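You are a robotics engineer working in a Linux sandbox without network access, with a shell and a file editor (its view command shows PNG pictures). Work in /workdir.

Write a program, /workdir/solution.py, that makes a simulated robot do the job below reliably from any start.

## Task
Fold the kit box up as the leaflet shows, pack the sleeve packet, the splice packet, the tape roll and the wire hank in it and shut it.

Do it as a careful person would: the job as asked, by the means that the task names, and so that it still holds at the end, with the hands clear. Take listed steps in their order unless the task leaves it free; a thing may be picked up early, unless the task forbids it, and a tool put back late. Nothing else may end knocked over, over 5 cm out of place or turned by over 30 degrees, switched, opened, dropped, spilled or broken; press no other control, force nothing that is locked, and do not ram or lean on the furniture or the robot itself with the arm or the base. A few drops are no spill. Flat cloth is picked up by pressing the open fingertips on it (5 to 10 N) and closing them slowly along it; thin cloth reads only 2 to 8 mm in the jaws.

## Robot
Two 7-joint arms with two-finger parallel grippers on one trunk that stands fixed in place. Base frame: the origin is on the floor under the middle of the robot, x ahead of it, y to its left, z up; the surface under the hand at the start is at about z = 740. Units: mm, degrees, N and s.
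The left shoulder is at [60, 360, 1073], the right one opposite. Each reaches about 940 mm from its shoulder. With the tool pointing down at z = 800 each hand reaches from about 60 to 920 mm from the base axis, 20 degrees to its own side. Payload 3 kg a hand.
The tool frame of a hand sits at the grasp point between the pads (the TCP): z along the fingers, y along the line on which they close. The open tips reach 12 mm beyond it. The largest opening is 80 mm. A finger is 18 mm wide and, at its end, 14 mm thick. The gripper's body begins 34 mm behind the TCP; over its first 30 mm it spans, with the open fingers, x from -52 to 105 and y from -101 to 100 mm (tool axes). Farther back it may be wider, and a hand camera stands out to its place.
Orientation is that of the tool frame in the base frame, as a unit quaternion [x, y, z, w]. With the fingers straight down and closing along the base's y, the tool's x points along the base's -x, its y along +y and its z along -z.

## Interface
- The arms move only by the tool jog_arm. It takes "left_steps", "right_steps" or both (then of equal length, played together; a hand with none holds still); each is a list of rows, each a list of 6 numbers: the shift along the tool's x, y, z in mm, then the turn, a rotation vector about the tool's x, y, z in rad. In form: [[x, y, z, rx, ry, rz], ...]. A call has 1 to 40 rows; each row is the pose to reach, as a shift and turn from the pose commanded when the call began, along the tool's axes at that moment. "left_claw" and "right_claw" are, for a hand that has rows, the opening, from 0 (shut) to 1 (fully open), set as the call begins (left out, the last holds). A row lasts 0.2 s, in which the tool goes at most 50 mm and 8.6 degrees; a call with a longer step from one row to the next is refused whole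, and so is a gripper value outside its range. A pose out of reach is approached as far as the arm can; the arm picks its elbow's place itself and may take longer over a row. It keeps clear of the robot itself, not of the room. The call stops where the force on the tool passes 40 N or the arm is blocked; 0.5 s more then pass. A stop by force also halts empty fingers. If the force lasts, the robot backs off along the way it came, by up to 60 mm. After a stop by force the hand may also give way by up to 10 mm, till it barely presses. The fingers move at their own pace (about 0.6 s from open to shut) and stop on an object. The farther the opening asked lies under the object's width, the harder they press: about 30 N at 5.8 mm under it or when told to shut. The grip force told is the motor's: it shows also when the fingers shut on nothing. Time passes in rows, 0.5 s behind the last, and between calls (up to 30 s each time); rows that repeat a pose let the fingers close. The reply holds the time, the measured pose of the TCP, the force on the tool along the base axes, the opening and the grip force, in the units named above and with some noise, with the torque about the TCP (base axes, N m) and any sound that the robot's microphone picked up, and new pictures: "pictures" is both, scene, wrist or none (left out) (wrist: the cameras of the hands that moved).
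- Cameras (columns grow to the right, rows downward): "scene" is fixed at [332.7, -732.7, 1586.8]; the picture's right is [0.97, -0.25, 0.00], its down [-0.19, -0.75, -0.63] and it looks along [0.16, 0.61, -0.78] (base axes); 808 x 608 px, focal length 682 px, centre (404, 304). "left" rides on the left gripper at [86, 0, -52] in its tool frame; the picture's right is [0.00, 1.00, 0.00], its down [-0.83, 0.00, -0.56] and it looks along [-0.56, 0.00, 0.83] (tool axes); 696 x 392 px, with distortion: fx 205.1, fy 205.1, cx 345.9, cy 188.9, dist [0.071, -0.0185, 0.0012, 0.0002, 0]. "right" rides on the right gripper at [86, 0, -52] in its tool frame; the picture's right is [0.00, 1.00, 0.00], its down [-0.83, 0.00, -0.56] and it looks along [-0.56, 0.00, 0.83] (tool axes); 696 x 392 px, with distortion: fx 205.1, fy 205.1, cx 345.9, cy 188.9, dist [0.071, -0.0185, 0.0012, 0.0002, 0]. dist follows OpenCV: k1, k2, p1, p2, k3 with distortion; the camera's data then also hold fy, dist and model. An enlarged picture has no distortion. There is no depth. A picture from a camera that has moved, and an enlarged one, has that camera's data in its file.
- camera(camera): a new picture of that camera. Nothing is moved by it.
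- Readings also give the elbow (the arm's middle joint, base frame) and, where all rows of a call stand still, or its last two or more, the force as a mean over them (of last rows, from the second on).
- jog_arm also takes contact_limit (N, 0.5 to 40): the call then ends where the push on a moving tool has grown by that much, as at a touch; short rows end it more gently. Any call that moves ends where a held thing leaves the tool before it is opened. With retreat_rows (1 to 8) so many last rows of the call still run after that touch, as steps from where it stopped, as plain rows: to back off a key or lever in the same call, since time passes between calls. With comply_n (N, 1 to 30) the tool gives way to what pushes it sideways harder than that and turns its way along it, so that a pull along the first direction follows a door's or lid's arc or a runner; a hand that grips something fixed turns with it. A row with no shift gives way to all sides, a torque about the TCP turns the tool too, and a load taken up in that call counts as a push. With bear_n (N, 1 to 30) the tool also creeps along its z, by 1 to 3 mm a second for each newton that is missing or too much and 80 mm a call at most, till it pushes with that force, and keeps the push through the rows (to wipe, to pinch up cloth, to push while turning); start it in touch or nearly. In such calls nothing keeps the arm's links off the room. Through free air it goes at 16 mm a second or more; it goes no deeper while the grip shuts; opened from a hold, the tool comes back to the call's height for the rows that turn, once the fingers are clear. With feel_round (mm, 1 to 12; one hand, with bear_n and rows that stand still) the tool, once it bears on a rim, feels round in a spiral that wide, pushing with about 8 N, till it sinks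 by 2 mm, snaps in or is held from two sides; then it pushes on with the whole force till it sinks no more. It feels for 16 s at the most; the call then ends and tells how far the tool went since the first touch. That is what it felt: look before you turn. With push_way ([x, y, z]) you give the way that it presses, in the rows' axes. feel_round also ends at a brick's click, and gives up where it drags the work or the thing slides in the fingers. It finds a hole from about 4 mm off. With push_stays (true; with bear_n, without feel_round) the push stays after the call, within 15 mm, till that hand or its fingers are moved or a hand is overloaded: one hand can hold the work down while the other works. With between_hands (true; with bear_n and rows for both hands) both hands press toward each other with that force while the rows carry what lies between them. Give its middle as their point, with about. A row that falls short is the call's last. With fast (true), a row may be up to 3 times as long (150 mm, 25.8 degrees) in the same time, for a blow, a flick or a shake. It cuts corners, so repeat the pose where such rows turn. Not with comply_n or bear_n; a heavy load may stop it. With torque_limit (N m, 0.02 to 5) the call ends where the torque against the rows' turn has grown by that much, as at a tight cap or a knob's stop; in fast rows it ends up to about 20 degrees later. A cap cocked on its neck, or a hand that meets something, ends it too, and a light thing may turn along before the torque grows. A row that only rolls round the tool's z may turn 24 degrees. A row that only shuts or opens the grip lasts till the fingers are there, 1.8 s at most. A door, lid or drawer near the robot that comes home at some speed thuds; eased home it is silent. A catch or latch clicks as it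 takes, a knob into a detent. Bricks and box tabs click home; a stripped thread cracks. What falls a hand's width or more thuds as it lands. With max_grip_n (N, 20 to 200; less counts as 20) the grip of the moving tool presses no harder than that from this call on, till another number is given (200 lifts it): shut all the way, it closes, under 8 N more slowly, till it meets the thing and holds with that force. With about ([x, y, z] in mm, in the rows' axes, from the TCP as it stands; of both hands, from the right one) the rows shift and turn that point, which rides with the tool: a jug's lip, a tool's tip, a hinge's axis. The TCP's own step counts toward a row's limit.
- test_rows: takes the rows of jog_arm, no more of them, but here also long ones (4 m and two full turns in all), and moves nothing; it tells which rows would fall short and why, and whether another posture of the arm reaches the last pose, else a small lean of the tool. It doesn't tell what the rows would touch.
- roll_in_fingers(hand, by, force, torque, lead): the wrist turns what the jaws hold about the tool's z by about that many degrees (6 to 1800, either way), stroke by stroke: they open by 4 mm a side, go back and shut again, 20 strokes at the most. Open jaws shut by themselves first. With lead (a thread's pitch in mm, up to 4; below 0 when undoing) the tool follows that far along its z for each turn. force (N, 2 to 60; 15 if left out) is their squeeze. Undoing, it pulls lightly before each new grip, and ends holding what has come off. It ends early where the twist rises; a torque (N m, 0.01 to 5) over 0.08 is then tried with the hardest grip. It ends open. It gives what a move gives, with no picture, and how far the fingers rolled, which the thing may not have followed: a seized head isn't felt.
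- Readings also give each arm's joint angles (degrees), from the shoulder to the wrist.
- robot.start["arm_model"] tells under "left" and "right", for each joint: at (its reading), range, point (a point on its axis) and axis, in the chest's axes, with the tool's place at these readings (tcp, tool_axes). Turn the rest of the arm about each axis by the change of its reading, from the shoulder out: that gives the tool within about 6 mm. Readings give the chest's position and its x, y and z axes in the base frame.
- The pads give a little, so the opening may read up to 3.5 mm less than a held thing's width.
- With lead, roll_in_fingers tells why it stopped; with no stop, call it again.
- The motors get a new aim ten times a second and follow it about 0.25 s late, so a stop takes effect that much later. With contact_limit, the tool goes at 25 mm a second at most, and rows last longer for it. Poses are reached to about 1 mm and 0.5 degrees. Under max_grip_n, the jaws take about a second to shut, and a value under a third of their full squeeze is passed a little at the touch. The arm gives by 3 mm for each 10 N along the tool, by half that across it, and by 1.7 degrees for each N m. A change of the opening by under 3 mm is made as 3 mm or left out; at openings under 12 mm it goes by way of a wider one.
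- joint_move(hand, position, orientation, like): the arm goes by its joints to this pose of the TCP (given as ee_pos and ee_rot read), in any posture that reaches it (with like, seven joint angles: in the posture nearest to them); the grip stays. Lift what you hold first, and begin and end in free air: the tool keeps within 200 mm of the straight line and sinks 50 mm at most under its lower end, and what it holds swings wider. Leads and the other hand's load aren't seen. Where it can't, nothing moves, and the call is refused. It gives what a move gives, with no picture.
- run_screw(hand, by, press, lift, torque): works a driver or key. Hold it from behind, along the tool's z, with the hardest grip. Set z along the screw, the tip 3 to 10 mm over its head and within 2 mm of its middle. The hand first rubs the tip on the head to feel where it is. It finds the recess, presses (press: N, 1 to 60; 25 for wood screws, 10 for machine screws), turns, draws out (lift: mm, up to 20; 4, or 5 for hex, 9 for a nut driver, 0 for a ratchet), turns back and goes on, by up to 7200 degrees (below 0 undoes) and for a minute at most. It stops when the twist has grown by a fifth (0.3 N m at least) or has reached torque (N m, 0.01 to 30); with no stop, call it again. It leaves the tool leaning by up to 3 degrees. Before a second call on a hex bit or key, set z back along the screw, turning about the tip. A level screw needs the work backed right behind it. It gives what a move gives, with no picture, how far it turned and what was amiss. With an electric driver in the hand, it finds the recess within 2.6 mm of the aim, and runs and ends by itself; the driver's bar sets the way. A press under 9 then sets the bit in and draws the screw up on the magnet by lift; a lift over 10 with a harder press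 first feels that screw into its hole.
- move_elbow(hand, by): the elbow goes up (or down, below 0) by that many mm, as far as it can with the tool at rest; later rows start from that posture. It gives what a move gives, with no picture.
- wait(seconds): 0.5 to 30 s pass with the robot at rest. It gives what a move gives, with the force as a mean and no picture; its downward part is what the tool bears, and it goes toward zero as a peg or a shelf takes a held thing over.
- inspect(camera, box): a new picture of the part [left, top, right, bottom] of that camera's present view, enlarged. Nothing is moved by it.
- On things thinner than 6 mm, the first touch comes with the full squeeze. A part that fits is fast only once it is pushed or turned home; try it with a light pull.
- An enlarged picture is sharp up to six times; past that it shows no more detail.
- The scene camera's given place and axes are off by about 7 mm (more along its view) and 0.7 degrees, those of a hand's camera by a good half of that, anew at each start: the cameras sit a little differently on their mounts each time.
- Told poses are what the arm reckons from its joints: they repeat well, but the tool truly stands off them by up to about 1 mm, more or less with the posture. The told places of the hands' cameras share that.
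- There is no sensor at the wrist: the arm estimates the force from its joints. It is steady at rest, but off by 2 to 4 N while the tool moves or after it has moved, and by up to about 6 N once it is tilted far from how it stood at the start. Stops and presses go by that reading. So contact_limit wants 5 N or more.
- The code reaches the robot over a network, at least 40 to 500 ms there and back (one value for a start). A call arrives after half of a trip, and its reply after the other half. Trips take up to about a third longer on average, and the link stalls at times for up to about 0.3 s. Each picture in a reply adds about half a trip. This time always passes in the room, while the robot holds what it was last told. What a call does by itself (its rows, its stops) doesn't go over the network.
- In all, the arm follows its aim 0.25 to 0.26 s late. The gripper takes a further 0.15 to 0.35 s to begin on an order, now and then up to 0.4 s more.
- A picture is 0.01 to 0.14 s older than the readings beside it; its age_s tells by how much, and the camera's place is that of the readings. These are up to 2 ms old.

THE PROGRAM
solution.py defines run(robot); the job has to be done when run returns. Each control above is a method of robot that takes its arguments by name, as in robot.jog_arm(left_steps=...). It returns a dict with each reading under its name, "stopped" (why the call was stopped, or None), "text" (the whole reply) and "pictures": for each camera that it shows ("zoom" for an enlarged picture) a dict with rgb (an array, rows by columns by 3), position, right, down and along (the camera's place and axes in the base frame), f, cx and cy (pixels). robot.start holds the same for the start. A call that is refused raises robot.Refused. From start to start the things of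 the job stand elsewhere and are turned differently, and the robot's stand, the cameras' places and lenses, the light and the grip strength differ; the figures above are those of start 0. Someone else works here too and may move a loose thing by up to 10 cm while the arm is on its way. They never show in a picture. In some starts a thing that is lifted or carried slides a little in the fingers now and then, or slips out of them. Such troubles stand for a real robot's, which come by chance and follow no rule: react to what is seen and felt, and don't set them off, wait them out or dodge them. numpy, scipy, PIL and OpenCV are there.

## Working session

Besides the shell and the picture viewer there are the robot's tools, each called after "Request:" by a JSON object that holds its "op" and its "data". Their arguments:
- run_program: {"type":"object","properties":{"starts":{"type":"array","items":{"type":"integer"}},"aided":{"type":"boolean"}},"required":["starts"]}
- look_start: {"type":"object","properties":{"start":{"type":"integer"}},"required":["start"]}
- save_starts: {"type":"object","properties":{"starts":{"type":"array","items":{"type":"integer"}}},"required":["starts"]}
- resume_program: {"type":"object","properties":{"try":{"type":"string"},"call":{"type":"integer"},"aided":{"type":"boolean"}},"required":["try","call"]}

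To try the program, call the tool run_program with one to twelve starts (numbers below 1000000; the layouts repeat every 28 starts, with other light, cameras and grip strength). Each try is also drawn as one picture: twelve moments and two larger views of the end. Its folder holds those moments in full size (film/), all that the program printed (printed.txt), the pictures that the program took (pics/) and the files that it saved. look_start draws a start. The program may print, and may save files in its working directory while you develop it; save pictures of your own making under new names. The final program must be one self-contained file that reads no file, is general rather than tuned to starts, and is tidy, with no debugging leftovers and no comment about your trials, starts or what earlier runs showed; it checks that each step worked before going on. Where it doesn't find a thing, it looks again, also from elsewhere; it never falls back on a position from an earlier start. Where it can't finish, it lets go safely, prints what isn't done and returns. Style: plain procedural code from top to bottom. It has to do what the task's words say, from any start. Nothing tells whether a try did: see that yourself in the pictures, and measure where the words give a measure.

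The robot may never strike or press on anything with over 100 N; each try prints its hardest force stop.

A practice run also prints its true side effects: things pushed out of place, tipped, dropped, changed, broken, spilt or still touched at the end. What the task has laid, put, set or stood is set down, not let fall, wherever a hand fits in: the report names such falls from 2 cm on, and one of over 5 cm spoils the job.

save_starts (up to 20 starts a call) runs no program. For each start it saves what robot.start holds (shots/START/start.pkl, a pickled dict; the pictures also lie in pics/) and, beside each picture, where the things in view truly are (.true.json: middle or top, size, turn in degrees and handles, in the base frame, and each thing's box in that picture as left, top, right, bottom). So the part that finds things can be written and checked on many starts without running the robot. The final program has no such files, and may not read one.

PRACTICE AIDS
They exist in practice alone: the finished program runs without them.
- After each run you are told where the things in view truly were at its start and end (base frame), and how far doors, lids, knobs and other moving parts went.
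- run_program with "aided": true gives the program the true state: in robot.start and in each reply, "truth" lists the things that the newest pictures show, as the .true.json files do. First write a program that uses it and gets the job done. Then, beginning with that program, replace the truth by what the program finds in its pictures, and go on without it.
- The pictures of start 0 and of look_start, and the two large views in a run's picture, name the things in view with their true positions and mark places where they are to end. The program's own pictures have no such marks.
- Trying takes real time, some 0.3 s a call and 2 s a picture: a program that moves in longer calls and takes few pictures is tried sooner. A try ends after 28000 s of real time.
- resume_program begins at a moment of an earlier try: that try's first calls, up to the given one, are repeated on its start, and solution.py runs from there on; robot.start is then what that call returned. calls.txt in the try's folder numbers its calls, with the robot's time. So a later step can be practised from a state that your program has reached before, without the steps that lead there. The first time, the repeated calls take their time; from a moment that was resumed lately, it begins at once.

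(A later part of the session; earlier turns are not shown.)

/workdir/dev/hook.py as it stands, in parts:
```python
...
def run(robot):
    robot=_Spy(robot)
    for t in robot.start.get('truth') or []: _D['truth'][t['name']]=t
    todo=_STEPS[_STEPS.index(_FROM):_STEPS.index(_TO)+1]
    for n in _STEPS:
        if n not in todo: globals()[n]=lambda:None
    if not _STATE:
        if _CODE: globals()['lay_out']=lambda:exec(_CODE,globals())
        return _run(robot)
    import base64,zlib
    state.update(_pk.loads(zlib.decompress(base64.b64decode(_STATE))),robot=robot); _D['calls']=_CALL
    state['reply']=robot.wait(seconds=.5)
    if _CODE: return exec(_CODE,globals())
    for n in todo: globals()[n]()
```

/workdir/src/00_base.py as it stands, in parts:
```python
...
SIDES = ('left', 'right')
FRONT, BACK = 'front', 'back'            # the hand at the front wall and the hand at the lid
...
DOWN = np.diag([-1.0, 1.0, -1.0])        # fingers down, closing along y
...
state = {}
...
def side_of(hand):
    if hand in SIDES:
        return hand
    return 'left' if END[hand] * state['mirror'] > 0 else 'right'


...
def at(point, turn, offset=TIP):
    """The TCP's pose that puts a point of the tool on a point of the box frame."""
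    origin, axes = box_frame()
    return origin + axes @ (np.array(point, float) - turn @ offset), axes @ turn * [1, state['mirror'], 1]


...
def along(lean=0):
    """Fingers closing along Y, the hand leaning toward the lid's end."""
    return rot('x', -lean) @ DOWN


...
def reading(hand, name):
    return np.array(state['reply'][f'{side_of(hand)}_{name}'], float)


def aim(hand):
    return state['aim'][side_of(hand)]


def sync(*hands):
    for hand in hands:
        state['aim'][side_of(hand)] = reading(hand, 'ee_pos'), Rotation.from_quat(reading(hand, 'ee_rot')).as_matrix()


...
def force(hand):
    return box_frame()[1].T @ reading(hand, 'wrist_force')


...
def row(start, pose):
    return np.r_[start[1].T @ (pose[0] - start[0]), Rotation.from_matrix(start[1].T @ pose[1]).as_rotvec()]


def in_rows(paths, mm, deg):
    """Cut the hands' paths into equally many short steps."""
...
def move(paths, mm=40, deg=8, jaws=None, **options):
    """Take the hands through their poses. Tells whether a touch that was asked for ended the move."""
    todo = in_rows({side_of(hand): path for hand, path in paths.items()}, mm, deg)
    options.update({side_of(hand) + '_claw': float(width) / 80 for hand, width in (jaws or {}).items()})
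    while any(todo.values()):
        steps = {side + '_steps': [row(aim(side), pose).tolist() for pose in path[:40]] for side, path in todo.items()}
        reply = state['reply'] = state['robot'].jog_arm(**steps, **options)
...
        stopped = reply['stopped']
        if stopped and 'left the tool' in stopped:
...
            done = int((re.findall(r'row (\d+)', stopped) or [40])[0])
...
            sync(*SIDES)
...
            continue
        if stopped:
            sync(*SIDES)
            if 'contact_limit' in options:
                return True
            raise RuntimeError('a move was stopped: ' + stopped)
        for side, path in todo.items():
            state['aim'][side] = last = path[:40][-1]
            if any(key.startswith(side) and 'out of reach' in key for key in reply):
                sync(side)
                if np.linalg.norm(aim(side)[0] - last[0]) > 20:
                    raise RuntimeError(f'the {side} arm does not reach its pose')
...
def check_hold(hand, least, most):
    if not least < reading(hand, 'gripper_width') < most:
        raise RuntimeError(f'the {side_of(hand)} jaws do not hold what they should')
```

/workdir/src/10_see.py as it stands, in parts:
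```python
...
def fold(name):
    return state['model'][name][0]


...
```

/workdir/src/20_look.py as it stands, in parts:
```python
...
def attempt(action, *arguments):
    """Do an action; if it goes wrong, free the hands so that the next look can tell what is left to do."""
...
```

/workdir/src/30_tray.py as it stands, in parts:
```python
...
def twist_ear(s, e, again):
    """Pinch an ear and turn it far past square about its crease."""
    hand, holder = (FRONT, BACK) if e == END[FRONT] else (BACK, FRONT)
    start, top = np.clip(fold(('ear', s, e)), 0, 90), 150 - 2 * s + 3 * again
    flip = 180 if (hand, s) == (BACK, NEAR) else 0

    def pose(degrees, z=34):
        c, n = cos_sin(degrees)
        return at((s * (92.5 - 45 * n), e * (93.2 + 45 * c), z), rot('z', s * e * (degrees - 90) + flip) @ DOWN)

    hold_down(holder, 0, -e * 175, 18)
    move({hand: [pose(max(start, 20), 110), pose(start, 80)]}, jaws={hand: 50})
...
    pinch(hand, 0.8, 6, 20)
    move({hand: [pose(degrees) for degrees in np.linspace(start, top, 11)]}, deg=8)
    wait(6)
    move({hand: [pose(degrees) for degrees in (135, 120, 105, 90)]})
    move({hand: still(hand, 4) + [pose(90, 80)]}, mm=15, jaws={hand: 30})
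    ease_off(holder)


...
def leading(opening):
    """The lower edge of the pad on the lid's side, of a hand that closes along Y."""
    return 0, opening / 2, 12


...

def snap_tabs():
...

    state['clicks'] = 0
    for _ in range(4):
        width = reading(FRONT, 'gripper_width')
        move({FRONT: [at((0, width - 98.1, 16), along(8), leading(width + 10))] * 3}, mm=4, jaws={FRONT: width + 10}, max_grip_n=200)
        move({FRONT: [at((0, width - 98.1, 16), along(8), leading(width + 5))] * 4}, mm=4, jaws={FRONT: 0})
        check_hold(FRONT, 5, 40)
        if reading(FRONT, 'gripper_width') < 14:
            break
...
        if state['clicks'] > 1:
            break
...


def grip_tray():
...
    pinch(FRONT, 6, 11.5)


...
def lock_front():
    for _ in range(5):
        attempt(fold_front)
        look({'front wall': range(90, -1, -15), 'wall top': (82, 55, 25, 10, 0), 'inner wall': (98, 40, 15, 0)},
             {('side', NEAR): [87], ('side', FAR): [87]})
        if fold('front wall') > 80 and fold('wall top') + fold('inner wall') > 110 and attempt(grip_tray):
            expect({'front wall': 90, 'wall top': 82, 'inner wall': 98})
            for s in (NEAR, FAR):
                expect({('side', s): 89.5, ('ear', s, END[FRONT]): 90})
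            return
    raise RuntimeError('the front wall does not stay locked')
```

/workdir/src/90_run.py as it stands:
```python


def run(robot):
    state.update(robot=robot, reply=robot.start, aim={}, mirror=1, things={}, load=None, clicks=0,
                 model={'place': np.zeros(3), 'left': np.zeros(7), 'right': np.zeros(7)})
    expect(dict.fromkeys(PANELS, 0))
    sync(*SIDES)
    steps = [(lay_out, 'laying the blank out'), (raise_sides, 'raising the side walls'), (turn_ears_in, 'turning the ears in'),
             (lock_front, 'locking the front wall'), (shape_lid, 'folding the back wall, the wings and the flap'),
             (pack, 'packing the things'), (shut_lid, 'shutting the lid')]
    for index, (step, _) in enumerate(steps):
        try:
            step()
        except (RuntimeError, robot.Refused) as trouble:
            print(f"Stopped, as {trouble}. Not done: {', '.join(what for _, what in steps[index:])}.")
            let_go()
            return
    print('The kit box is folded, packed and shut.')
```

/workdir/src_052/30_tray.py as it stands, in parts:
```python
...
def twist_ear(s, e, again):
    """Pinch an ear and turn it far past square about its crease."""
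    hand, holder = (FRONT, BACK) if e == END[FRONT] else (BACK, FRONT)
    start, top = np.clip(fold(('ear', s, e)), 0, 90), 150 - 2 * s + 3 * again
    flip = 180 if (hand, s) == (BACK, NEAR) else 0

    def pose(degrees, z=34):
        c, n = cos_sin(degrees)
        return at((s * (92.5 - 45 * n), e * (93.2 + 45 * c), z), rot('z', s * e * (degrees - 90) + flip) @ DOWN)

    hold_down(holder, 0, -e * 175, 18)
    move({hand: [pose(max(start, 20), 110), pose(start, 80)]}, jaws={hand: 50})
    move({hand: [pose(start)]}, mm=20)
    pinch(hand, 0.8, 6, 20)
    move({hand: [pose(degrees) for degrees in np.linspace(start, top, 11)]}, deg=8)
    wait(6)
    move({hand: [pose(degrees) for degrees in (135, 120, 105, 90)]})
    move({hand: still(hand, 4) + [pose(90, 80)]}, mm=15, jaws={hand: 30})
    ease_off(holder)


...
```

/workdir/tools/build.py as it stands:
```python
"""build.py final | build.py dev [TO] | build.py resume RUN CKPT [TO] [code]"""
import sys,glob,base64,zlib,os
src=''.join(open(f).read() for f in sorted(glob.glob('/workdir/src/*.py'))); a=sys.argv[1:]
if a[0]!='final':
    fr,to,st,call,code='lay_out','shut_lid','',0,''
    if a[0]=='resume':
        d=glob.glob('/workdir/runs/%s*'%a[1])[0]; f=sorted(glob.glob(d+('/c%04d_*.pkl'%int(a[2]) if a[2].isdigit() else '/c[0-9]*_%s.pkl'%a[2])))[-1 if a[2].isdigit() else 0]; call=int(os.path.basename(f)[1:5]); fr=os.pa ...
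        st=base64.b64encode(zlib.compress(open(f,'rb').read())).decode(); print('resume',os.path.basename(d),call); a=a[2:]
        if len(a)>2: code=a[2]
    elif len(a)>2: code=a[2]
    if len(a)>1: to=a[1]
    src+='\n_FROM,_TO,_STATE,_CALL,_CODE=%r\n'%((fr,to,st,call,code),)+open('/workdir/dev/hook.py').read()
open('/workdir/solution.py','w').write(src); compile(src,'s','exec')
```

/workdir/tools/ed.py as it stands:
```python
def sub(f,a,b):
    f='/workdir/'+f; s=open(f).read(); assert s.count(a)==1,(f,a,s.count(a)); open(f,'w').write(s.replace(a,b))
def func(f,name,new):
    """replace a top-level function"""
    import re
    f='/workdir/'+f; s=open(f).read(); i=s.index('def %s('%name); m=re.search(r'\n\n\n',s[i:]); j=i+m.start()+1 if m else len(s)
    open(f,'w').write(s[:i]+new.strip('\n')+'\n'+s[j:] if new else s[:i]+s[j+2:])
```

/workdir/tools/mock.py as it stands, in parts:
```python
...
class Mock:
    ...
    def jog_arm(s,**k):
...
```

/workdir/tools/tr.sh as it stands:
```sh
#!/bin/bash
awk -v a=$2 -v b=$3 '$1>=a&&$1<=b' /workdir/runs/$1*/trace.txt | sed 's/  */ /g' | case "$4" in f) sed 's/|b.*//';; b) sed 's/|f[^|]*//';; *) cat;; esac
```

```bash
cd /workdir && PYTHONPATH=tools python - <<'E'
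from ed import *
sub('src/00_base.py','''        stopped = reply['stopped']
        if stopped and 'left the tool' in stopped:
            sync(*todo)
            done = int((re.findall(r'row (\\d+)', stopped) or [40])[0])
            todo = in_rows({side: path[min(done, len(path)) - 1:] for side, path in todo.items()}, mm, deg)
            continue
        if stopped:
            sync(*(SIDES if 'measured' in stopped else todo))
''','''        state['clicks'] += ' '.join(re.findall(r'heard:.*', reply['text'])).count('click')
        stopped = reply['stopped']
        if stopped and 'left the tool' in stopped:
            # Any stop slackens both arms, so one that holds the box down has to lean on it again.
            done = int((re.findall(r'row (\\d+)', stopped) or [40])[0])
            rest = {side: todo[side][min(done, len(todo[side])) - 1:] if side in todo else [aim(side)] for side in SIDES}
            sync(*SIDES)
            todo = in_rows(rest, mm, deg)
            continue
        if stopped:
            sync(*SIDES)
''')
sub('src/90_run.py',"load=None,","load=None, clicks=0,")
func('src/30_tray.py','snap_tabs','''
def snap_tabs():
    """Squeeze and draw the inner wall against the front wall, then press on their top until the tabs click home."""
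    def pull(*steps):
        return {FRONT: [at((0, y, z), along(3), leading(24)) for y, z in steps]}

    state['clicks'] = 0
    for _ in range(4):
        width = reading(FRONT, 'gripper_width')
        move({FRONT: [at((0, width - 98.1, 16), along(8), leading(width + 10))] * 3}, mm=4, jaws={FRONT: width + 10}, max_grip_n=200)
        move({FRONT: [at((0, width - 98.1, 16), along(8), leading(width + 5))] * 4}, mm=4, jaws={FRONT: 0})
        check_hold(FRONT, 5, 40)
        if reading(FRONT, 'gripper_width') < 14:
            break
    for y in (-101, -103, -105):
        move(pull((y, 17), (y, 17), (y, 17)), mm=3, jaws={FRONT: 24})
        move(pull((y, 7), (y, 7)), mm=2)
        move(pull((y + 11, 7), (y + 11, 4), (y + 11, 4)), mm=2)
        if state['clicks'] > 1:
            break
        move(pull((y + 11, 17)), mm=6)
    move({FRONT: [at((0, -93, z), along(3)) for z in (17, 17, 17, 75)]}, mm=10, jaws={FRONT: 60})
''')
sub('src/30_tray.py','''    """Pinch the double front wall. It is this thin only when the tabs are home."""
    move({FRONT: [at((0, -93.3, z), DOWN) for z in (90, 34)]}, mm=25, jaws={FRONT: 40})
''','''    """Pinch the double front wall."""
    move({FRONT: [at((0, -93.3, z), DOWN) for z in (90, 70)]}, mm=25, jaws={FRONT: 40})
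    move({FRONT: [at((0, -93.3, 34), DOWN)]}, mm=9)
''')
sub('src/30_tray.py',"    move({hand: [pose(start)]}, mm=20)","    move({hand: [pose(start)]}, mm=12)")
E
grep -h "changed by as much" -A0 runs/055_start3/calls.txt | head -2 | cut -c1-400; head -3 runs/055_start3/calls.txt | cut -c1-200
python tools/build.py resume 055_start3 lock_front lock_front
```

```text
1 2.3 s jog_arm
2 2.4 s camera
3 2.5 s camera
resume 055_start3 238
```

Request:
{"op": "resume_program", "data": {"try": "055_start3", "call": 238, "aided": true}}

```text
start 3: the program crashed; ended at 430 s after 2 calls; force stops 0; side effects: none; picture: runs/056_start3/film.png
truly, at the start (base frame, mm): kit box middle [616.0, -90.0, 741.0], turned 37.0 degrees; sleeve packet middle [592.0, -416.0, 750.0], turned -115.0 degrees; kit box inside top [615.0, -89.0, 743.0], turned 37.0 degrees; splice packet middle [831.0, -449.0, 750.0], turned 72.0 degrees; tape roll middle [788.0, 247.0, 749.0], turned 158.0 degrees; wire hank middle [468.0, 340.0, 750.0], turned -121.0 degrees; kit box left front ear middle [594.0, -259.0, 741.0], turned to -0.0 degrees (shut 90.0, open 0.0); kit box right lid wing middle [556.0, 171.0, 741.0], turned to 0.0 degrees (shut 90.0, open 0.0); kit box left side middle [521.0, -161.0, 741.0], turned to -0.0 degrees (shut 90.0, open 0.0); kit box right back ear middle [637.0, 79.0, 741.0], turned to 0.0 degrees (shut 90.0, open 0.0); kit box front wall middle [689.0, -189.0, 741.0], turned to -0.0 degrees (shut 90.0, open 0.0); kit box wall top middle [707.0, -213.0, 741.0], turned to 0.0 degrees (shut 90.0, open 0.0); kit box lid middle [472.0, 104.0, 741.0], turned to 0.0 degrees (shut 90.0, open 0.0); kit box inner wall middle [725.0, -237.0,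 741.0], turned to 0.0 degrees (shut 90.0, open 0.0); kit box back wall middle [542.0, 9.0, 741.0], turned to 0.0 degrees (shut 90.0, open 0.0); kit box lid flap middle [404.0, 195.0, 741.0], turned to 0.0 degrees (shut 90.0, open 0.0)
truly, at the end (base frame, mm): kit box middle [564.0, -80.0, 742.0], turned 3.0 degrees; sleeve packet middle [594.0, -461.0, 750.0], turned 180.0 degrees; kit box inside top [564.0, -79.0, 743.0], turned 3.0 degrees; splice packet middle [831.0, -449.0, 750.0], turned 72.0 degrees; tape roll middle [788.0, 247.0, 749.0], turned 158.0 degrees; wire hank middle [676.0, 399.0, 750.0], turned 180.0 degrees; kit box back wall middle [558.0, 43.0, 742.0], turned to 0.0 degrees (shut 90.0, open 0.0); kit box lid middle [553.0, 161.0, 741.0], turned to -0.0 degrees (shut 90.0, open 0.0); kit box right back ear middle [625.0, 17.0, 772.0], turned to 86.7 degrees (shut 90.0, open 0.0); kit box left back ear middle [494.0, 10.0, 771.0], turned to 89.1 degrees (shut 90.0, open 0.0); kit box left lid wing middle [445.0, 159.0, 742.0], turned to 1.3 degrees (shut 90.0, open 0.0); kit box right lid wing middle [661.0, 169.0, 742.0], turned to 1.3 degrees (shut 90.0, open 0.0); kit box left front ear middle [503.0, -177.0, 771.0], turned to 88.6 degrees (shut 90.0, open 0.0); kit box right front ear middle [634.0, -172.0, 772.0], turned to 87.1 degrees (shut 90.0, open 0.0); kit box front wall middle [569.0, -204.0, 742.0], turned to -0.2 degrees (shut 90.0, open 0.0); kit box wall top middle [570.0, -233.0, 742.0], turned to 0.0 degrees (shut 90.0, open 0.0)
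truly, parts that move: kit box left front ear turns from 90 (shut) to 0 (open) degrees: -0 at the start, -9.7 to 150.6 on the way, 88.6 at the end; kit box right lid wing turns from 90 (shut) to 0 (open) degrees: 0 at the start, 0 to 2.4 on the way, 1.3 at the end; kit box left side turns from 90 (shut) to 0 (open) degrees: -0 at the start, -0 to 140.7 on the way, 83.9 at the end; kit box right back ear turns from 90 (shut) to 0 (open) degrees: 0 at the start, -5.3 to 147.7 on the way, 86.7 at the end; kit box front wall turns from 90 (shut) to 0 (open) degrees: -0 at the start, -1.1 to 1.4 on the way, -0.2 at the end; kit box wall top turns from 90 (shut) to 0 (open) degrees: 0 at the start, -0.1 to 0.4 on the way, 0 at the end; kit box lid turns from 90 (shut) to 0 (open) degrees: 0 at the start, 0 to 0.7 on the way, -0 at the end; kit box inner wall turns from 90 (shut) to 0 (open) degrees: 0 at the start, 0 to 0.5 on the way, 0.1 at the end
Traceback (most recent call last):
  File "solution.py", line 1557, in run
    for n in todo: globals()[n]()
                   ~~~~~~~~~~~~^^
  File "solution.py", line 1519, in wrapped
    try: r=f(*a,**k)
           ~^^^^^^^^
  File "solution.py", line 1152, in lock_front
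    attempt(fold_front)
    ~~~~~~~^^^^^^^^^^^^
  File "solution.py", line 1542, in attempt
    def attempt(*a): _ckpt(_D.get('step','lay_out')); return _att(*a)
                                                             ~~~~^^^^
  File "solution.py", line 848, in attempt
    action(*arguments)
    ~~~~~~^^^^^^^^^^^^
  File "solution.py", line 1144, in fold_front
    hold_down(BACK, 0, 175, 21)
    ~~~~~~~~~^^^^^^^^^^^^^^^^^^
  File "solution.py", line 186, in hold_down
    move({hand: [at((x, y, top + 67), across(hand, lean))]}, jaws={hand: jaws})
    ~~~~^^^^^^^^^^^^^^^^^^^^^^^^^^^^^^^^^^^^^^^^^^^^^^^^^^^^^^^^^^^^^^^^^^^^^^^
  File "solution.py", line 131, in move
    state['clicks'] += ' '.join(re.findall(r'heard:.*', reply['text'])).count('click')
    ~~~~~^^^^^^^^^^
KeyError: 'clicks'
```

```bash
cd /workdir && sed -i "s/    import base64,zlib/    import base64,zlib; state['clicks']=0/" dev/hook.py && python tools/build.py resume 055_start3 lock_front lock_front
```

```text
resume 055_start3 238
```

Request:
{"op": "resume_program", "data": {"try": "055_start3", "call": 238, "aided": true}}

```text
start 3: the program ran to its end; ended at 511 s after 47 calls; force stops 0; side effects: wj box front is still touched; wj box inner is still touched; picture: runs/057_start3/film.png
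truly, at the start (base frame, mm): kit box middle [616.0, -90.0, 741.0], turned 37.0 degrees; sleeve packet middle [592.0, -416.0, 750.0], turned -115.0 degrees; kit box inside top [615.0, -89.0, 743.0], turned 37.0 degrees; splice packet middle [831.0, -449.0, 750.0], turned 72.0 degrees; tape roll middle [788.0, 247.0, 749.0], turned 158.0 degrees; wire hank middle [468.0, 340.0, 750.0], turned -121.0 degrees; kit box left front ear middle [594.0, -259.0, 741.0], turned to -0.0 degrees (shut 90.0, open 0.0); kit box right lid wing middle [556.0, 171.0, 741.0], turned to 0.0 degrees (shut 90.0, open 0.0); kit box left side middle [521.0, -161.0, 741.0], turned to -0.0 degrees (shut 90.0, open 0.0); kit box right back ear middle [637.0, 79.0, 741.0], turned to 0.0 degrees (shut 90.0, open 0.0); kit box front wall middle [689.0, -189.0, 741.0], turned to -0.0 degrees (shut 90.0, open 0.0); kit box wall top middle [707.0, -213.0, 741.0], turned to 0.0 degrees (shut 90.0, open 0.0); kit box lid middle [472.0, 104.0, 741.0], turned to 0.0 degrees (shut 90.0, open 0.0); kit box inner wall middle [725.0, -237.0, 741.0], turned to 0.0 degrees (shut 90.0, open 0.0); kit box back wall middle [542.0, 9.0, 741.0], turned to 0.0 degrees (shut 90.0, open 0.0); kit box lid flap middle [404.0, 195.0, 741.0], turned to 0.0 degrees (shut 90.0, open 0.0)
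truly, at the end (base frame, mm): kit box middle [564.0, -82.0, 742.0], turned 2.0 degrees; sleeve packet middle [594.0, -461.0, 750.0], turned 180.0 degrees; kit box inside top [564.0, -80.0, 743.0], turned 2.0 degrees; splice packet middle [831.0, -449.0, 750.0], turned 72.0 degrees; tape roll middle [788.0, 247.0, 749.0], turned 158.0 degrees; wire hank middle [676.0, 399.0, 750.0], turned 180.0 degrees; kit box wall top middle [567.0, -175.0, 796.0], turned to 72.2 degrees (shut 90.0, open 0.0); kit box inner wall middle [567.0, -172.0, 771.0], turned to 108.0 degrees (shut 90.0, open 0.0); kit box front wall middle [567.0, -179.0, 768.0], turned to 90.0 degrees (shut 90.0, open 0.0); kit box left front ear middle [504.0, -177.0, 769.0], turned to 89.6 degrees (shut 90.0, open 0.0); kit box right front ear middle [630.0, -173.0, 769.0], turned to 89.6 degrees (shut 90.0, open 0.0); kit box left side middle [472.0, -85.0, 768.0], turned to 88.5 degrees (shut 90.0, open 0.0); kit box right side middle [656.0, -79.0, 768.0], turned to 88.5 degrees (shut 90.0, open 0.0); kit box lid middle [555.0, 159.0, 742.0], turned to -0.0 degrees (shut 90.0, open 0.0); kit box back wall middle [559.0, 41.0, 742.0], turned to 0.0 degrees (shut 90.0, open 0.0); kit box left back ear middle [498.0, 10.0, 769.0], turned to 88.9 degrees (shut 90.0, open 0.0)
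truly, parts that move: kit box left front ear turns from 90 (shut) to 0 (open) degrees: -0 at the start, -0 to 112.7 on the way, 89.6 at the end; kit box right lid wing turns from 90 (shut) to 0 (open) degrees: 0 at the start, 0 to 1.3 on the way, 1.3 at the end; kit box left side turns from 90 (shut) to 0 (open) degrees: -0 at the start, -0 to 88.5 on the way, 88.5 at the end; kit box right back ear turns from 90 (shut) to 0 (open) degrees: 0 at the start, 0 to 86.7 on the way, 86.6 at the end; kit box front wall turns from 90 (shut) to 0 (open) degrees: -0 at the start, -0.2 to 92.4 on the way, 90 at the end; kit box wall top turns from 90 (shut) to 0 (open) degrees: 0 at the start, 0 to 78.3 on the way, 72.2 at the end; kit box lid turns from 90 (shut) to 0 (open) degrees: 0 at the start, 0 to 1.4 on the way, -0 at the end; kit box inner wall turns from 90 (shut) to 0 (open) degrees: 0 at the start, 0 to 120.2 on the way, 108 at the end
```

```bash
cd /workdir && python tools/sm.py 057; tools/tr.sh 057 260 290 f
```

```text
057_start3 lf:Lf=89 Rf=87 Lb=89 Rb=87 F=15 T=7; <260 STOP row 4 (right hand): the held thing left the tool; t>; rf:Ls=87 Lf=90 Rf=90 F=89 T=64 I=104; st:T=73 I=106; gt:w9.3 Ls=88 I=108; #285
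260 470 roll_front Lf=92 Rf=92 F=90 T=60 I=92 d[2 1 1] |f [1.1 -83.7 23.3] F[0 1 0] w27.4 
261 470 roll_front Ls=87 Lf=90 Rf=90 T=61 d[2 1 1] |f [0.9 -84.5 22.1] F[0 1 3] w27.1 
262 472 roll_front T=64 I=104 d[2 1 1] |f [0.6 -89.2 17.8] F[0 1 3] w17.7 
263 473 snap_tabs Lf=90 Rf=90 T=62 I=106 d[2 -0 1] |f [0.1 -93.9 17.6] F[0 3 0] w28.1 
264 474 snap_tabs T=61 I=119 d[2 -0 1] |f [0.1 -93.9 18.9] F[0 -4 5] w10.0 
265 477 snap_tabs T=59 I=120 d[2 -5 -0] |f [-0.5 -106.4 17.9] F[-1 16 -2] w25.8 
266 479 snap_tabs T=60 I=119 B=-1 d[2 -5 -0] |f [0.2 -106.6 13.1] F[-4 14 12] w25.2 
267 481 snap_tabs T=74 I=105 B=-0 d[2 -4 -0] |f [1.3 -103.3 11.6] F[-6 -3 16] w24.1 
268 482 snap_tabs T=71 I=108 d[2 -4 -0] |f [-0.4 -102.6 18.0] F[1 1 -1] w24.1 
269 484 snap_tabs T=70 I=110 B=-1 d[2 -5 -0] |f [-0.7 -107.4 18.2] F[0 17 -2] w25.9 
270 486 snap_tabs d[2 -5 -0] |f [0.7 -107.4 12.8] F[-2 15 10] w25.8 
271 488 snap_tabs T=76 I=103 B=-0 d[2 -5 -0] |f [1.0 -104.7 11.4] F[-3 -2 14] w24.1 
272 489 snap_tabs T=73 I=106 d[2 -4 -0] |f [0.4 -104.4 17.2] F[1 2 0] w24.3 
273 491 snap_tabs I=108 B=-1 L=1 d[1 -7 -0] |f [-1.5 -109.6 17.3] F[0 20 -2] w26.1 
274 493 snap_tabs d[1 -7 -0] |f [-0.6 -109.8 12.7] F[-3 17 10] w25.9 
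275 496 snap_tabs T=78 I=101 B=-0 L=0 d[2 -6 -0] |f [0.7 -106.0 11.4] F[-3 1 14] w24.1 
276 497 snap_tabs T=74 I=106 L=1 d[1 -6 -0] |f [-0.0 -106.3 17.4] F[1 3 -2] w24.3 
277 499 snap_tabs L=0 d[1 -5 -0] |f [0.2 -93.9 75.2] F[1 1 -1] w60.3 
278 501 ease_off d[1 -3 -0] |f [0.4 -93.5 74.8] F[0 1 -1] w60.3 
279 502 ease_off Rs=88 d[1 -3 -0] |f [0.6 -93.5 74.9] F[0 1 0] w60.3 
280 505 look d[1 -3 -0] |f [0.2 -130.9 150.2] F[0 0 -1] w80.0 
283 509 grip_tray Ls=88 d[1 -1 0] |f [-0.2 -93.3 69.4] F[-1 2 0] w40.0 
284 510 grip_tray d[1 -1 0] |f [0.6 -93.0 33.7] F[1 0 0] w40.0 
285 511 pinch T=72 I=108 d[1 0 0] |f [0.6 -92.9 33.8] F[1 1 1] w9.3 
```

```bash
cd /workdir && PYTHONPATH=tools python - <<'E'
from ed import *
sub('src/30_tray.py','''        move(pull((y, 7), (y, 7)), mm=2)
        move(pull((y + 11, 7), (y + 11, 4), (y + 11, 4)), mm=2)
        if state['clicks'] > 1:
            break
        move(pull((y + 11, 17)), mm=6)
''','''        move(pull((y, 7), (y + 11, 7)), mm=2)
        for z in (4, 2, 0.5, -1, -2.5):
            if state['clicks'] < 2 and force(FRONT)[2] < 30:
                move(pull((y + 11, z), (y + 11, z)), mm=1)
        move(pull((y + 11, 17)), mm=6)
        if state['clicks'] > 1:
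            break
''')
sub('src/30_tray.py',"""        if fold('front wall') > 80 and fold('wall top') + fold('inner wall') > 110 and attempt(grip_tray):""","""        if state['clicks'] and fold('front wall') > 80 and attempt(grip_tray):""")
E
python tools/build.py resume 055_start3 lock_front lock_front
```

```text
resume 055_start3 238
```

Request:
{"op": "resume_program", "data": {"try": "055_start3", "call": 238, "aided": true}}

```text
start 3: the program ran to its end; ended at 536 s after 61 calls; force stops 1, the hardest at 40 N; side effects: wj box front is still touched; wj box inner is still touched; picture: runs/058_start3/film.png
truly, at the start (base frame, mm): kit box middle [616.0, -90.0, 741.0], turned 37.0 degrees; sleeve packet middle [592.0, -416.0, 750.0], turned -115.0 degrees; kit box inside top [615.0, -89.0, 743.0], turned 37.0 degrees; splice packet middle [831.0, -449.0, 750.0], turned 72.0 degrees; tape roll middle [788.0, 247.0, 749.0], turned 158.0 degrees; wire hank middle [468.0, 340.0, 750.0], turned -121.0 degrees; kit box left front ear middle [594.0, -259.0, 741.0], turned to -0.0 degrees (shut 90.0, open 0.0); kit box right lid wing middle [556.0, 171.0, 741.0], turned to 0.0 degrees (shut 90.0, open 0.0); kit box left side middle [521.0, -161.0, 741.0], turned to -0.0 degrees (shut 90.0, open 0.0); kit box right back ear middle [637.0, 79.0, 741.0], turned to 0.0 degrees (shut 90.0, open 0.0); kit box front wall middle [689.0, -189.0, 741.0], turned to -0.0 degrees (shut 90.0, open 0.0); kit box wall top middle [707.0, -213.0, 741.0], turned to 0.0 degrees (shut 90.0, open 0.0); kit box lid middle [472.0, 104.0, 741.0], turned to 0.0 degrees (shut 90.0, open 0.0); kit box inner wall middle [725.0, -237.0, 741.0], turned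 to 0.0 degrees (shut 90.0, open 0.0); kit box back wall middle [542.0, 9.0, 741.0], turned to 0.0 degrees (shut 90.0, open 0.0); kit box lid flap middle [404.0, 195.0, 741.0], turned to 0.0 degrees (shut 90.0, open 0.0)
truly, at the end (base frame, mm): kit box middle [566.0, -80.0, 742.0], turned 2.0 degrees; sleeve packet middle [594.0, -461.0, 750.0], turned 180.0 degrees; kit box inside top [566.0, -78.0, 743.0], turned 2.0 degrees; splice packet middle [831.0, -449.0, 750.0], turned 72.0 degrees; tape roll middle [788.0, 247.0, 749.0], turned 158.0 degrees; wire hank middle [676.0, 399.0, 750.0], turned 180.0 degrees; kit box wall top middle [570.0, -173.0, 795.0], turned to 81.3 degrees (shut 90.0, open 0.0); kit box inner wall middle [570.0, -170.0, 769.0], turned to 99.1 degrees (shut 90.0, open 0.0); kit box front wall middle [570.0, -177.0, 768.0], turned to 89.6 degrees (shut 90.0, open 0.0); kit box left front ear middle [507.0, -176.0, 769.0], turned to 89.6 degrees (shut 90.0, open 0.0); kit box right front ear middle [632.0, -171.0, 769.0], turned to 89.6 degrees (shut 90.0, open 0.0); kit box left side middle [474.0, -83.0, 768.0], turned to 88.8 degrees (shut 90.0, open 0.0); kit box right side middle [658.0, -77.0, 768.0], turned to 88.8 degrees (shut 90.0, open 0.0); kit box lid middle [558.0, 161.0, 741.0], turned to 0.0 degrees (shut 90.0, open 0.0); kit box back wall middle [562.0, 43.0, 742.0], turned to -0.0 degrees (shut 90.0, open 0.0); kit box left back ear middle [500.0, 11.0, 769.0], turned to 88.8 degrees (shut 90.0, open 0.0)
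truly, parts that move: kit box left front ear turns from 90 (shut) to 0 (open) degrees: -0 at the start, -0 to 112.8 on the way, 89.6 at the end; kit box right lid wing turns from 90 (shut) to 0 (open) degrees: 0 at the start, 0 to 1.3 on the way, 1.3 at the end; kit box left side turns from 90 (shut) to 0 (open) degrees: -0 at the start, -0 to 90.3 on the way, 88.8 at the end; kit box right back ear turns from 90 (shut) to 0 (open) degrees: 0 at the start, 0 to 86.7 on the way, 86.5 at the end; kit box front wall turns from 90 (shut) to 0 (open) degrees: -0 at the start, -0.2 to 92.4 on the way, 89.6 at the end; kit box wall top turns from 90 (shut) to 0 (open) degrees: 0 at the start, 0 to 97.9 on the way, 81.3 at the end; kit box lid turns from 90 (shut) to 0 (open) degrees: 0 at the start, 0 to 0.6 on the way, 0 at the end; kit box inner wall turns from 90 (shut) to 0 (open) degrees: 0 at the start, 0 to 112 on the way, 99.1 at the end
```

```bash
cd /workdir && python tools/sm.py 058; tools/tr.sh 058 254 290 f
```

```text
058_start3 lf:Lf=89 Rf=87 Lb=89 Rb=87 F=16 T=2; rf:Ls=90 Lf=90 Rf=90 F=89 T=96 I=64; <264 STOP row 3 (left hand): passed its limit at 40 N (the re>; 
  !!264 snap_tabs ('a move was stopped: stopped in row 3 (left hand): the force on the tool passed its limit at 40 N (the readings are from after F=90 T=68 I=112  |f [1.4 -93.4 20.9] F[-1 0 3] w10.0 |b [1.5 174.7 5.5] 
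  ; <281 STOP row 5 (right hand): the held thing left the tool; t>; <284 STOP row 3 (right hand): the held thing left the tool; t>; rf:Ls=87 Lf=91 Rf=91 F=90 T=73 I=96; <289 SOUND heard: click, click>; st:Lf=90 Rf=90 T=81 I=98; gt:w9.4 Rs=89 I=99; #299
254 459 roll_front Rf=88 F=83 T=7 I=5 d[1 -0 1] |f [0.4 -136.4 84.0] F[0 -1 -1] w49.9 
255 462 roll_front Lf=112 Rf=106 F=92 T=60 I=12 d[1 -0 1] |f [0.5 -86.8 63.6] F[0 -5 3] w49.6 
256 464 roll_front Rf=108 I=19 d[1 -0 1] |f [1.3 -76.3 60.1] F[0 -5 6] w49.5 
257 465 roll_front Lf=103 Rf=104 F=89 T=65 I=25 d[1 -0 1] |f [1.2 -76.9 56.0] F[0 2 6] w45.9 
258 466 roll_front Ls=86 T=68 I=28 d[1 -0 1] |f [1.2 -76.5 52.8] F[0 3 9] w43.6 
259 467 roll_front Ls=88 Lf=94 Rf=94 F=90 T=78 I=36 d[1 -0 1] |f [1.3 -78.1 42.1] F[0 1 3] w43.0 
260 468 roll_front Ls=90 Lf=93 Rf=92 T=97 d[1 -0 1] |f [1.0 -80.4 29.8] F[0 1 3] w36.4 
261 470 roll_front T=98 I=51 d[1 -0 1] |f [1.0 -84.0 22.7] F[1 2 5] w28.1 
262 471 roll_front Lf=90 Rf=90 F=89 T=96 I=64 d[1 -0 1] |f [1.0 -87.8 20.0] F[-4 3 8] w21.8 
263 472 snap_tabs T=94 I=67 d[1 -0 1] |f [-0.1 -90.9 18.7] F[1 4 1] w32.1 
264 473 snap_tabs F=90 T=68 I=112 d[2 1 1] |f [1.4 -93.4 20.9] F[-1 0 3] w10.0 
265 474 let_go d[2 1 1] |f [1.4 -93.4 20.9] F[-1 -1 3] w10.0 
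266 478 free_hand Lf=88 F=51 T=53 I=59 d[2 -0 -0] |f [-0.6 -110.7 129.0] F[0 1 -1] w30.0 
267 482 free_hand Rf=86 d[2 -0 -0] |f [-0.7 -110.5 129.0] F[0 1 -1] w30.0 
268 485 look d[2 -0 -0] |f [0.2 -129.4 150.5] F[0 0 -1] w79.6 
271 487 hold_down d[1 -1 -0] |f [-1.0 -130.3 150.5] F[0 1 0] w79.6 
272 489 press d[1 -1 -0] |f [-1.3 -130.6 150.5] F[-1 1 0] w79.6 
273 491 press d[1 -1 -0] |f [-1.5 -130.5 150.7] F[-1 1 0] w79.6 
274 492 press d[1 -1 -0] |f [-1.7 -130.5 150.8] F[-1 1 0] w79.6 
275 495 roll_front d[1 -1 -0] |f [-0.3 -129.3 143.3] F[0 0 0] w49.6 
276 500 roll_front Lf=89 Rf=92 F=86 T=46 I=55 d[1 -1 1] |f [0.5 -79.7 59.9] F[0 -2 0] w49.9 
277 501 roll_front Rf=89 d[1 -1 1] |f [0.4 -76.8 56.3] F[-2 -1 0] w49.9 
278 502 roll_front I=56 d[1 -1 1] |f [0.4 -80.0 52.5] F[0 -1 0] w46.0 
279 503 roll_front Ls=84 F=87 T=44 I=69 d[1 -1 1] |f [-0.2 -80.7 47.1] F[-2 1 2] w43.0 
280 504 roll_front T=42 I=80 d[1 -1 1] |f [1.0 -80.8 41.0] F[1 1 2] w43.0 
281 506 roll_front F=88 I=94 d[1 -1 -0] |f [0.0 -83.8 32.2] F[0 0 1] w35.1 
282 508 roll_front Ls=86 Lf=93 Rf=93 F=91 T=51 I=86 d[2 -1 -0] |f [1.5 -82.1 30.0] F[-1 -3 2] w34.9 
283 510 roll_front Ls=87 Lf=92 Rf=92 T=64 I=90 d[2 -1 -0] |f [1.9 -86.0 21.8] F[1 -3 3] w26.8 
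284 511 roll_front Lf=90 Rf=90 F=89 T=72 I=97 d[2 -0 -0] |f [1.6 -90.4 18.6] F[0 0 1] w17.2 
285 513 roll_front Lf=91 Rf=91 F=90 T=73 I=96 d[2 -0 -0] |f [1.4 -89.5 17.5] F[1 -2 4] w17.6 
286 514 snap_tabs Lf=90 Rf=90 F=89 T=74 I=93 d[2 -0 -0] |f [0.2 -93.2 17.9] F[-1 2 1] w27.6 
287 515 snap_tabs F=90 T=70 I=110 d[3 -0 -0] |f [0.9 -94.8 18.2] F[-1 -5 4] w10.5 
288 518 snap_tabs d[3 -6 -0] |f [-0.3 -106.9 17.2] F[-1 13 -1] w25.8 
289 520 snap_tabs Lf=91 Rf=91 T=81 I=98 d[3 -5 -0] |f [1.5 -103.4 10.6] F[-2 -5 9] w24.4 
290 521 snap_tabs Lf=90 Rf=90 F=90 d[3 -5 -0] |f [0.1 -102.0 17.1] F[0 1 0] w24.4 
```

```bash
cd /workdir && PYTHONPATH=tools python - <<'E'
from ed import *
func('src/00_base.py','move','''
def move(paths, mm=40, deg=8, jaws=None, **options):
    """Take the hands through their poses. Tells whether a touch that was asked for ended the move."""
    todo = in_rows({side_of(hand): path for hand, path in paths.items()}, mm, deg)
    options.update({side_of(hand) + '_claw': float(width) / 80 for hand, width in (jaws or {}).items()})
    harmless = ['left the tool'] + [side + ' hand' for side in SIDES if side not in todo]
    stops = 0
    while any(todo.values()):
        steps = {side + '_steps': [row(aim(side), pose).tolist() for pose in path[:40]] for side, path in todo.items()}
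        reply = state['reply'] = state['robot'].jog_arm(**steps, **options)
        state['clicks'] += ' '.join(re.findall(r'heard:.*', reply['text'])).count('click')
        stopped = reply['stopped']
        if stopped:
            done = int((re.findall(r'row (\\d+)', stopped) or [40])[0])
            rest = {side: todo[side][min(done, len(todo[side])) - 1:] if side in todo else [aim(side)] for side in SIDES}
            sync(*SIDES)
            stops += 1
            if stops < 4 and any(words in stopped for words in harmless):
                # A stop slackens both arms, so one that holds the box down leans on it again.
                todo = in_rows(rest, mm, deg)
                continue
            if 'contact_limit' in options:
                return True
            raise RuntimeError('a move was stopped: ' + stopped)
        for side, path in todo.items():
            state['aim'][side] = last = path[:40][-1]
            if any(key.startswith(side) and 'out of reach' in key for key in reply):
                sync(side)
                if np.linalg.norm(aim(side)[0] - last[0]) > 20:
                    raise RuntimeError(f'the {side} arm does not reach its pose')
        todo = {side: path[40:] for side, path in todo.items()}
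        if any(todo.values()):
            todo = in_rows(todo, mm, deg)
    return False
''')
E
python tools/build.py resume 055_start12 lock_front
```

```text
resume 055_start12 245
```

Request:
{"op": "resume_program", "data": {"try": "055_start12", "call": 245, "aided": true}}

```text
start 12: the program ran to its end; ended at 1107 s after 297 calls; force stops 1, the hardest at 40 N; side effects: none; picture: runs/059_start12/film.png
truly, at the start (base frame, mm): kit box middle [505.0, 121.0, 741.0], turned 161.0 degrees; sleeve packet middle [488.0, -335.0, 750.0], turned 68.0 degrees; kit box inside top [504.0, 119.0, 743.0], turned 161.0 degrees; splice packet middle [338.0, -391.0, 750.0], turned -161.0 degrees; tape roll middle [679.0, 385.0, 749.0], turned 2.0 degrees; wire hank middle [364.0, 383.0, 750.0], turned 33.0 degrees; kit box inner wall middle [565.0, 293.0, 741.0], turned to -0.0 degrees (shut 90.0, open 0.0); kit box wall top middle [555.0, 266.0, 741.0], turned to -0.0 degrees (shut 90.0, open 0.0); kit box front wall middle [545.0, 237.0, 741.0], turned to -0.0 degrees (shut 90.0, open 0.0); kit box left lid wing middle [527.0, -146.0, 741.0], turned to 0.0 degrees (shut 90.0, open 0.0); kit box right front ear middle [434.0, 275.0, 741.0], turned to -0.0 degrees (shut 90.0, open 0.0); kit box lid flap middle [389.0, -215.0, 741.0], turned to 0.0 degrees (shut 90.0, open 0.0); kit box lid middle [426.0, -107.0, 741.0], turned to 0.0 degrees (shut 90.0, open 0.0); kit box left front ear middle [657.0, 198.0, 741.0], turned to -0.0 degrees (shut 90.0, open 0.0); kit box left back ear middle [577.0, -34.0, 741.0], turned to 0.0 degrees (shut 90.0, open 0.0); kit box back wall middle [465.0, 4.0, 741.0], turned to -0.0 degrees (shut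 90.0, open 0.0)
truly, at the end (base frame, mm): kit box middle [483.0, 81.0, 741.0], turned -180.0 degrees; kit box wall top middle [483.0, 174.0, 795.0], turned to 82.6 degrees (shut 90.0, open 0.0); kit box front wall middle [483.0, 177.0, 768.0], turned to 89.5 degrees (shut 90.0, open 0.0); kit box inner wall middle [483.0, 170.0, 769.0], turned to 96.5 degrees (shut 90.0, open 0.0); kit box back wall middle [484.0, -17.0, 768.0], turned to 87.7 degrees (shut 90.0, open 0.0); kit box lid middle [483.0, 74.0, 793.0], turned to 93.3 degrees (shut 90.0, open 0.0); kit box right lid wing middle [396.0, 76.0, 772.0], turned to 88.0 degrees (shut 90.0, open 0.0); kit box left lid wing middle [571.0, 77.0, 772.0], turned to 88.8 degrees (shut 90.0, open 0.0); kit box right side middle [392.0, 80.0, 768.0], turned to 89.4 degrees (shut 90.0, open 0.0); kit box left side middle [575.0, 81.0, 768.0], turned to 89.4 degrees (shut 90.0, open 0.0); leaflet middle [772.0, 105.0, 873.0], turned -97.0 degrees
truly, parts that move: kit box inner wall turns from 90 (shut) to 0 (open) degrees: -0 at the start, -1.5 to 110.8 on the way, 96.5 at the end; kit box wall top turns from 90 (shut) to 0 (open) degrees: -0 at the start, -0 to 96.5 on the way, 82.6 at the end; kit box front wall turns from 90 (shut) to 0 (open) degrees: -0 at the start, -2.9 to 92 on the way, 89.5 at the end; kit box left lid wing turns from 90 (shut) to 0 (open) degrees: 0 at the start, 0 to 152.5 on the way, 88.8 at the end; kit box right front ear turns from 90 (shut) to 0 (open) degrees: -0 at the start, -13.5 to 150.8 on the way, 89.6 at the end; kit box lid flap turns from 90 (shut) to 0 (open) degrees: 0 at the start, -3 to 100.7 on the way, 86.5 at the end; kit box lid turns from 90 (shut) to 0 (open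) degrees: 0 at the start, -1.8 to 93.3 on the way, 93.3 at the end; kit box left front ear turns from 90 (shut) to 0 (open) degrees: -0 at the start, -5.4 to 149.3 on the way, 89.6 at the end
```

```bash
cd /workdir && python tools/sm.py 059; tools/tr.sh 059 264 282 f
```

```text
059_start12 lf:Lf=88 Rf=89 Lb=87 Rb=90 F=3 I=-2; rf:Rs=85; 
  !!270 snap_tabs ('the left jaws do not hold what they should')  |f [0.2 -90.7 17.2] F[-1 -1 1] w0.0 |b [0.8 175.8 4.7] F[-4 5 22] w79.4
  ; lf:F=18 T=3 I=1; <297 STOP row 4 (left hand): the held thing left the tool; th>; rf:Ls=87 Rs=90 Lf=90 F=89 T=95 I=65; <301 STOP row 4 (right hand): passed its limit at 40 N (the r>; <304 SOUND heard: click, click>; st:T=82 I=97; gt:w9.5 Ls=89 Rf=90 F=90; #314; rb:; tw:Lw=57; tw:Rw=55; ff:Fl=58; bw:Lw=89; bw:Rw=88; #406; pick tap; pack tap; pick spl; put_ spl; pack spl; pick spl; pack spl; pick sle; <460 SHORT right row 24 (row 24: joint 1 at its end (1 is at the should>; <461 SHORT right row 3 (row 3: joint 1, 2 at its end (1 is at the shoul>; 
  !!461 pack_thing sleeve packet ('the right arm does not reach its pose')  |f [-58.6 -322.1 249.8] F[-1 0 1] w79.9 |b [8.7 -21.5 71.8] F[0 1 2] w38.6
  ; pick wir; pack wir; (485 look n333 2.9%); #485; pl:B=27; (504 look back w:16 lid:12 flap:51 n364 3.4%); cl:B=50 L=45; (520 look back w:48 lid:47 flap:56 n304 2.6%); t:Lb=90 B=88 L=93 Fl=86; #542 DONE t1107
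264 486 roll_front Rs=85 d[2 1 -0] |f [0.4 -78.8 47.0] F[-2 0 0] w43.4 
265 487 roll_front d[2 1 -0] |f [-0.2 -79.4 38.9] F[-1 -1 -1] w43.4 
266 490 roll_front d[2 1 -0] |f [0.2 -81.1 27.6] F[0 2 3] w35.4 
267 491 roll_front d[2 1 -0] |f [0.2 -84.5 19.8] F[-2 0 3] w27.7 
268 492 roll_front d[2 1 -0] |f [0.3 -88.4 15.3] F[-2 0 1] w18.9 
269 493 snap_tabs d[2 1 -0] |f [0.5 -93.3 17.5] F[-1 1 2] w28.8 
270 495 snap_tabs d[2 1 -0] |f [0.2 -90.7 17.2] F[-1 -1 1] w0.0 
271 496 let_go d[2 1 -0] |f [0.2 -90.7 17.2] F[-1 0 1] w0.0 
272 500 free_hand d[2 1 -0] |f [-0.2 -105.8 125.9] F[-3 0 3] w20.0 
273 504 free_hand d[2 1 -0] |f [-0.3 -105.8 126.3] F[-2 0 3] w20.0 
274 507 look d[2 1 -0] |f [-0.4 -130.0 149.8] F[0 1 1] w79.9 
277 509 hold_down d[1 1 -0] |f [-1.2 -130.1 150.0] F[-2 -2 0] w79.9 
278 511 press d[1 1 -0] |f [-1.1 -130.1 149.8] F[-2 -1 1] w79.9 
279 513 press d[1 1 -0] |f [-1.3 -130.1 149.9] F[-2 -1 1] w79.9 
280 514 press d[1 1 -0] |f [-1.4 -130.1 150.0] F[-2 -1 1] w79.9 
281 517 lift_front d[1 1 -0] |f [-0.2 -254.9 70.8] F[-1 0 -1] w50.0 
282 519 carry_edge d[1 1 -0] |f [0.4 -254.9 6.2] F[-3 2 2] w50.0 
```

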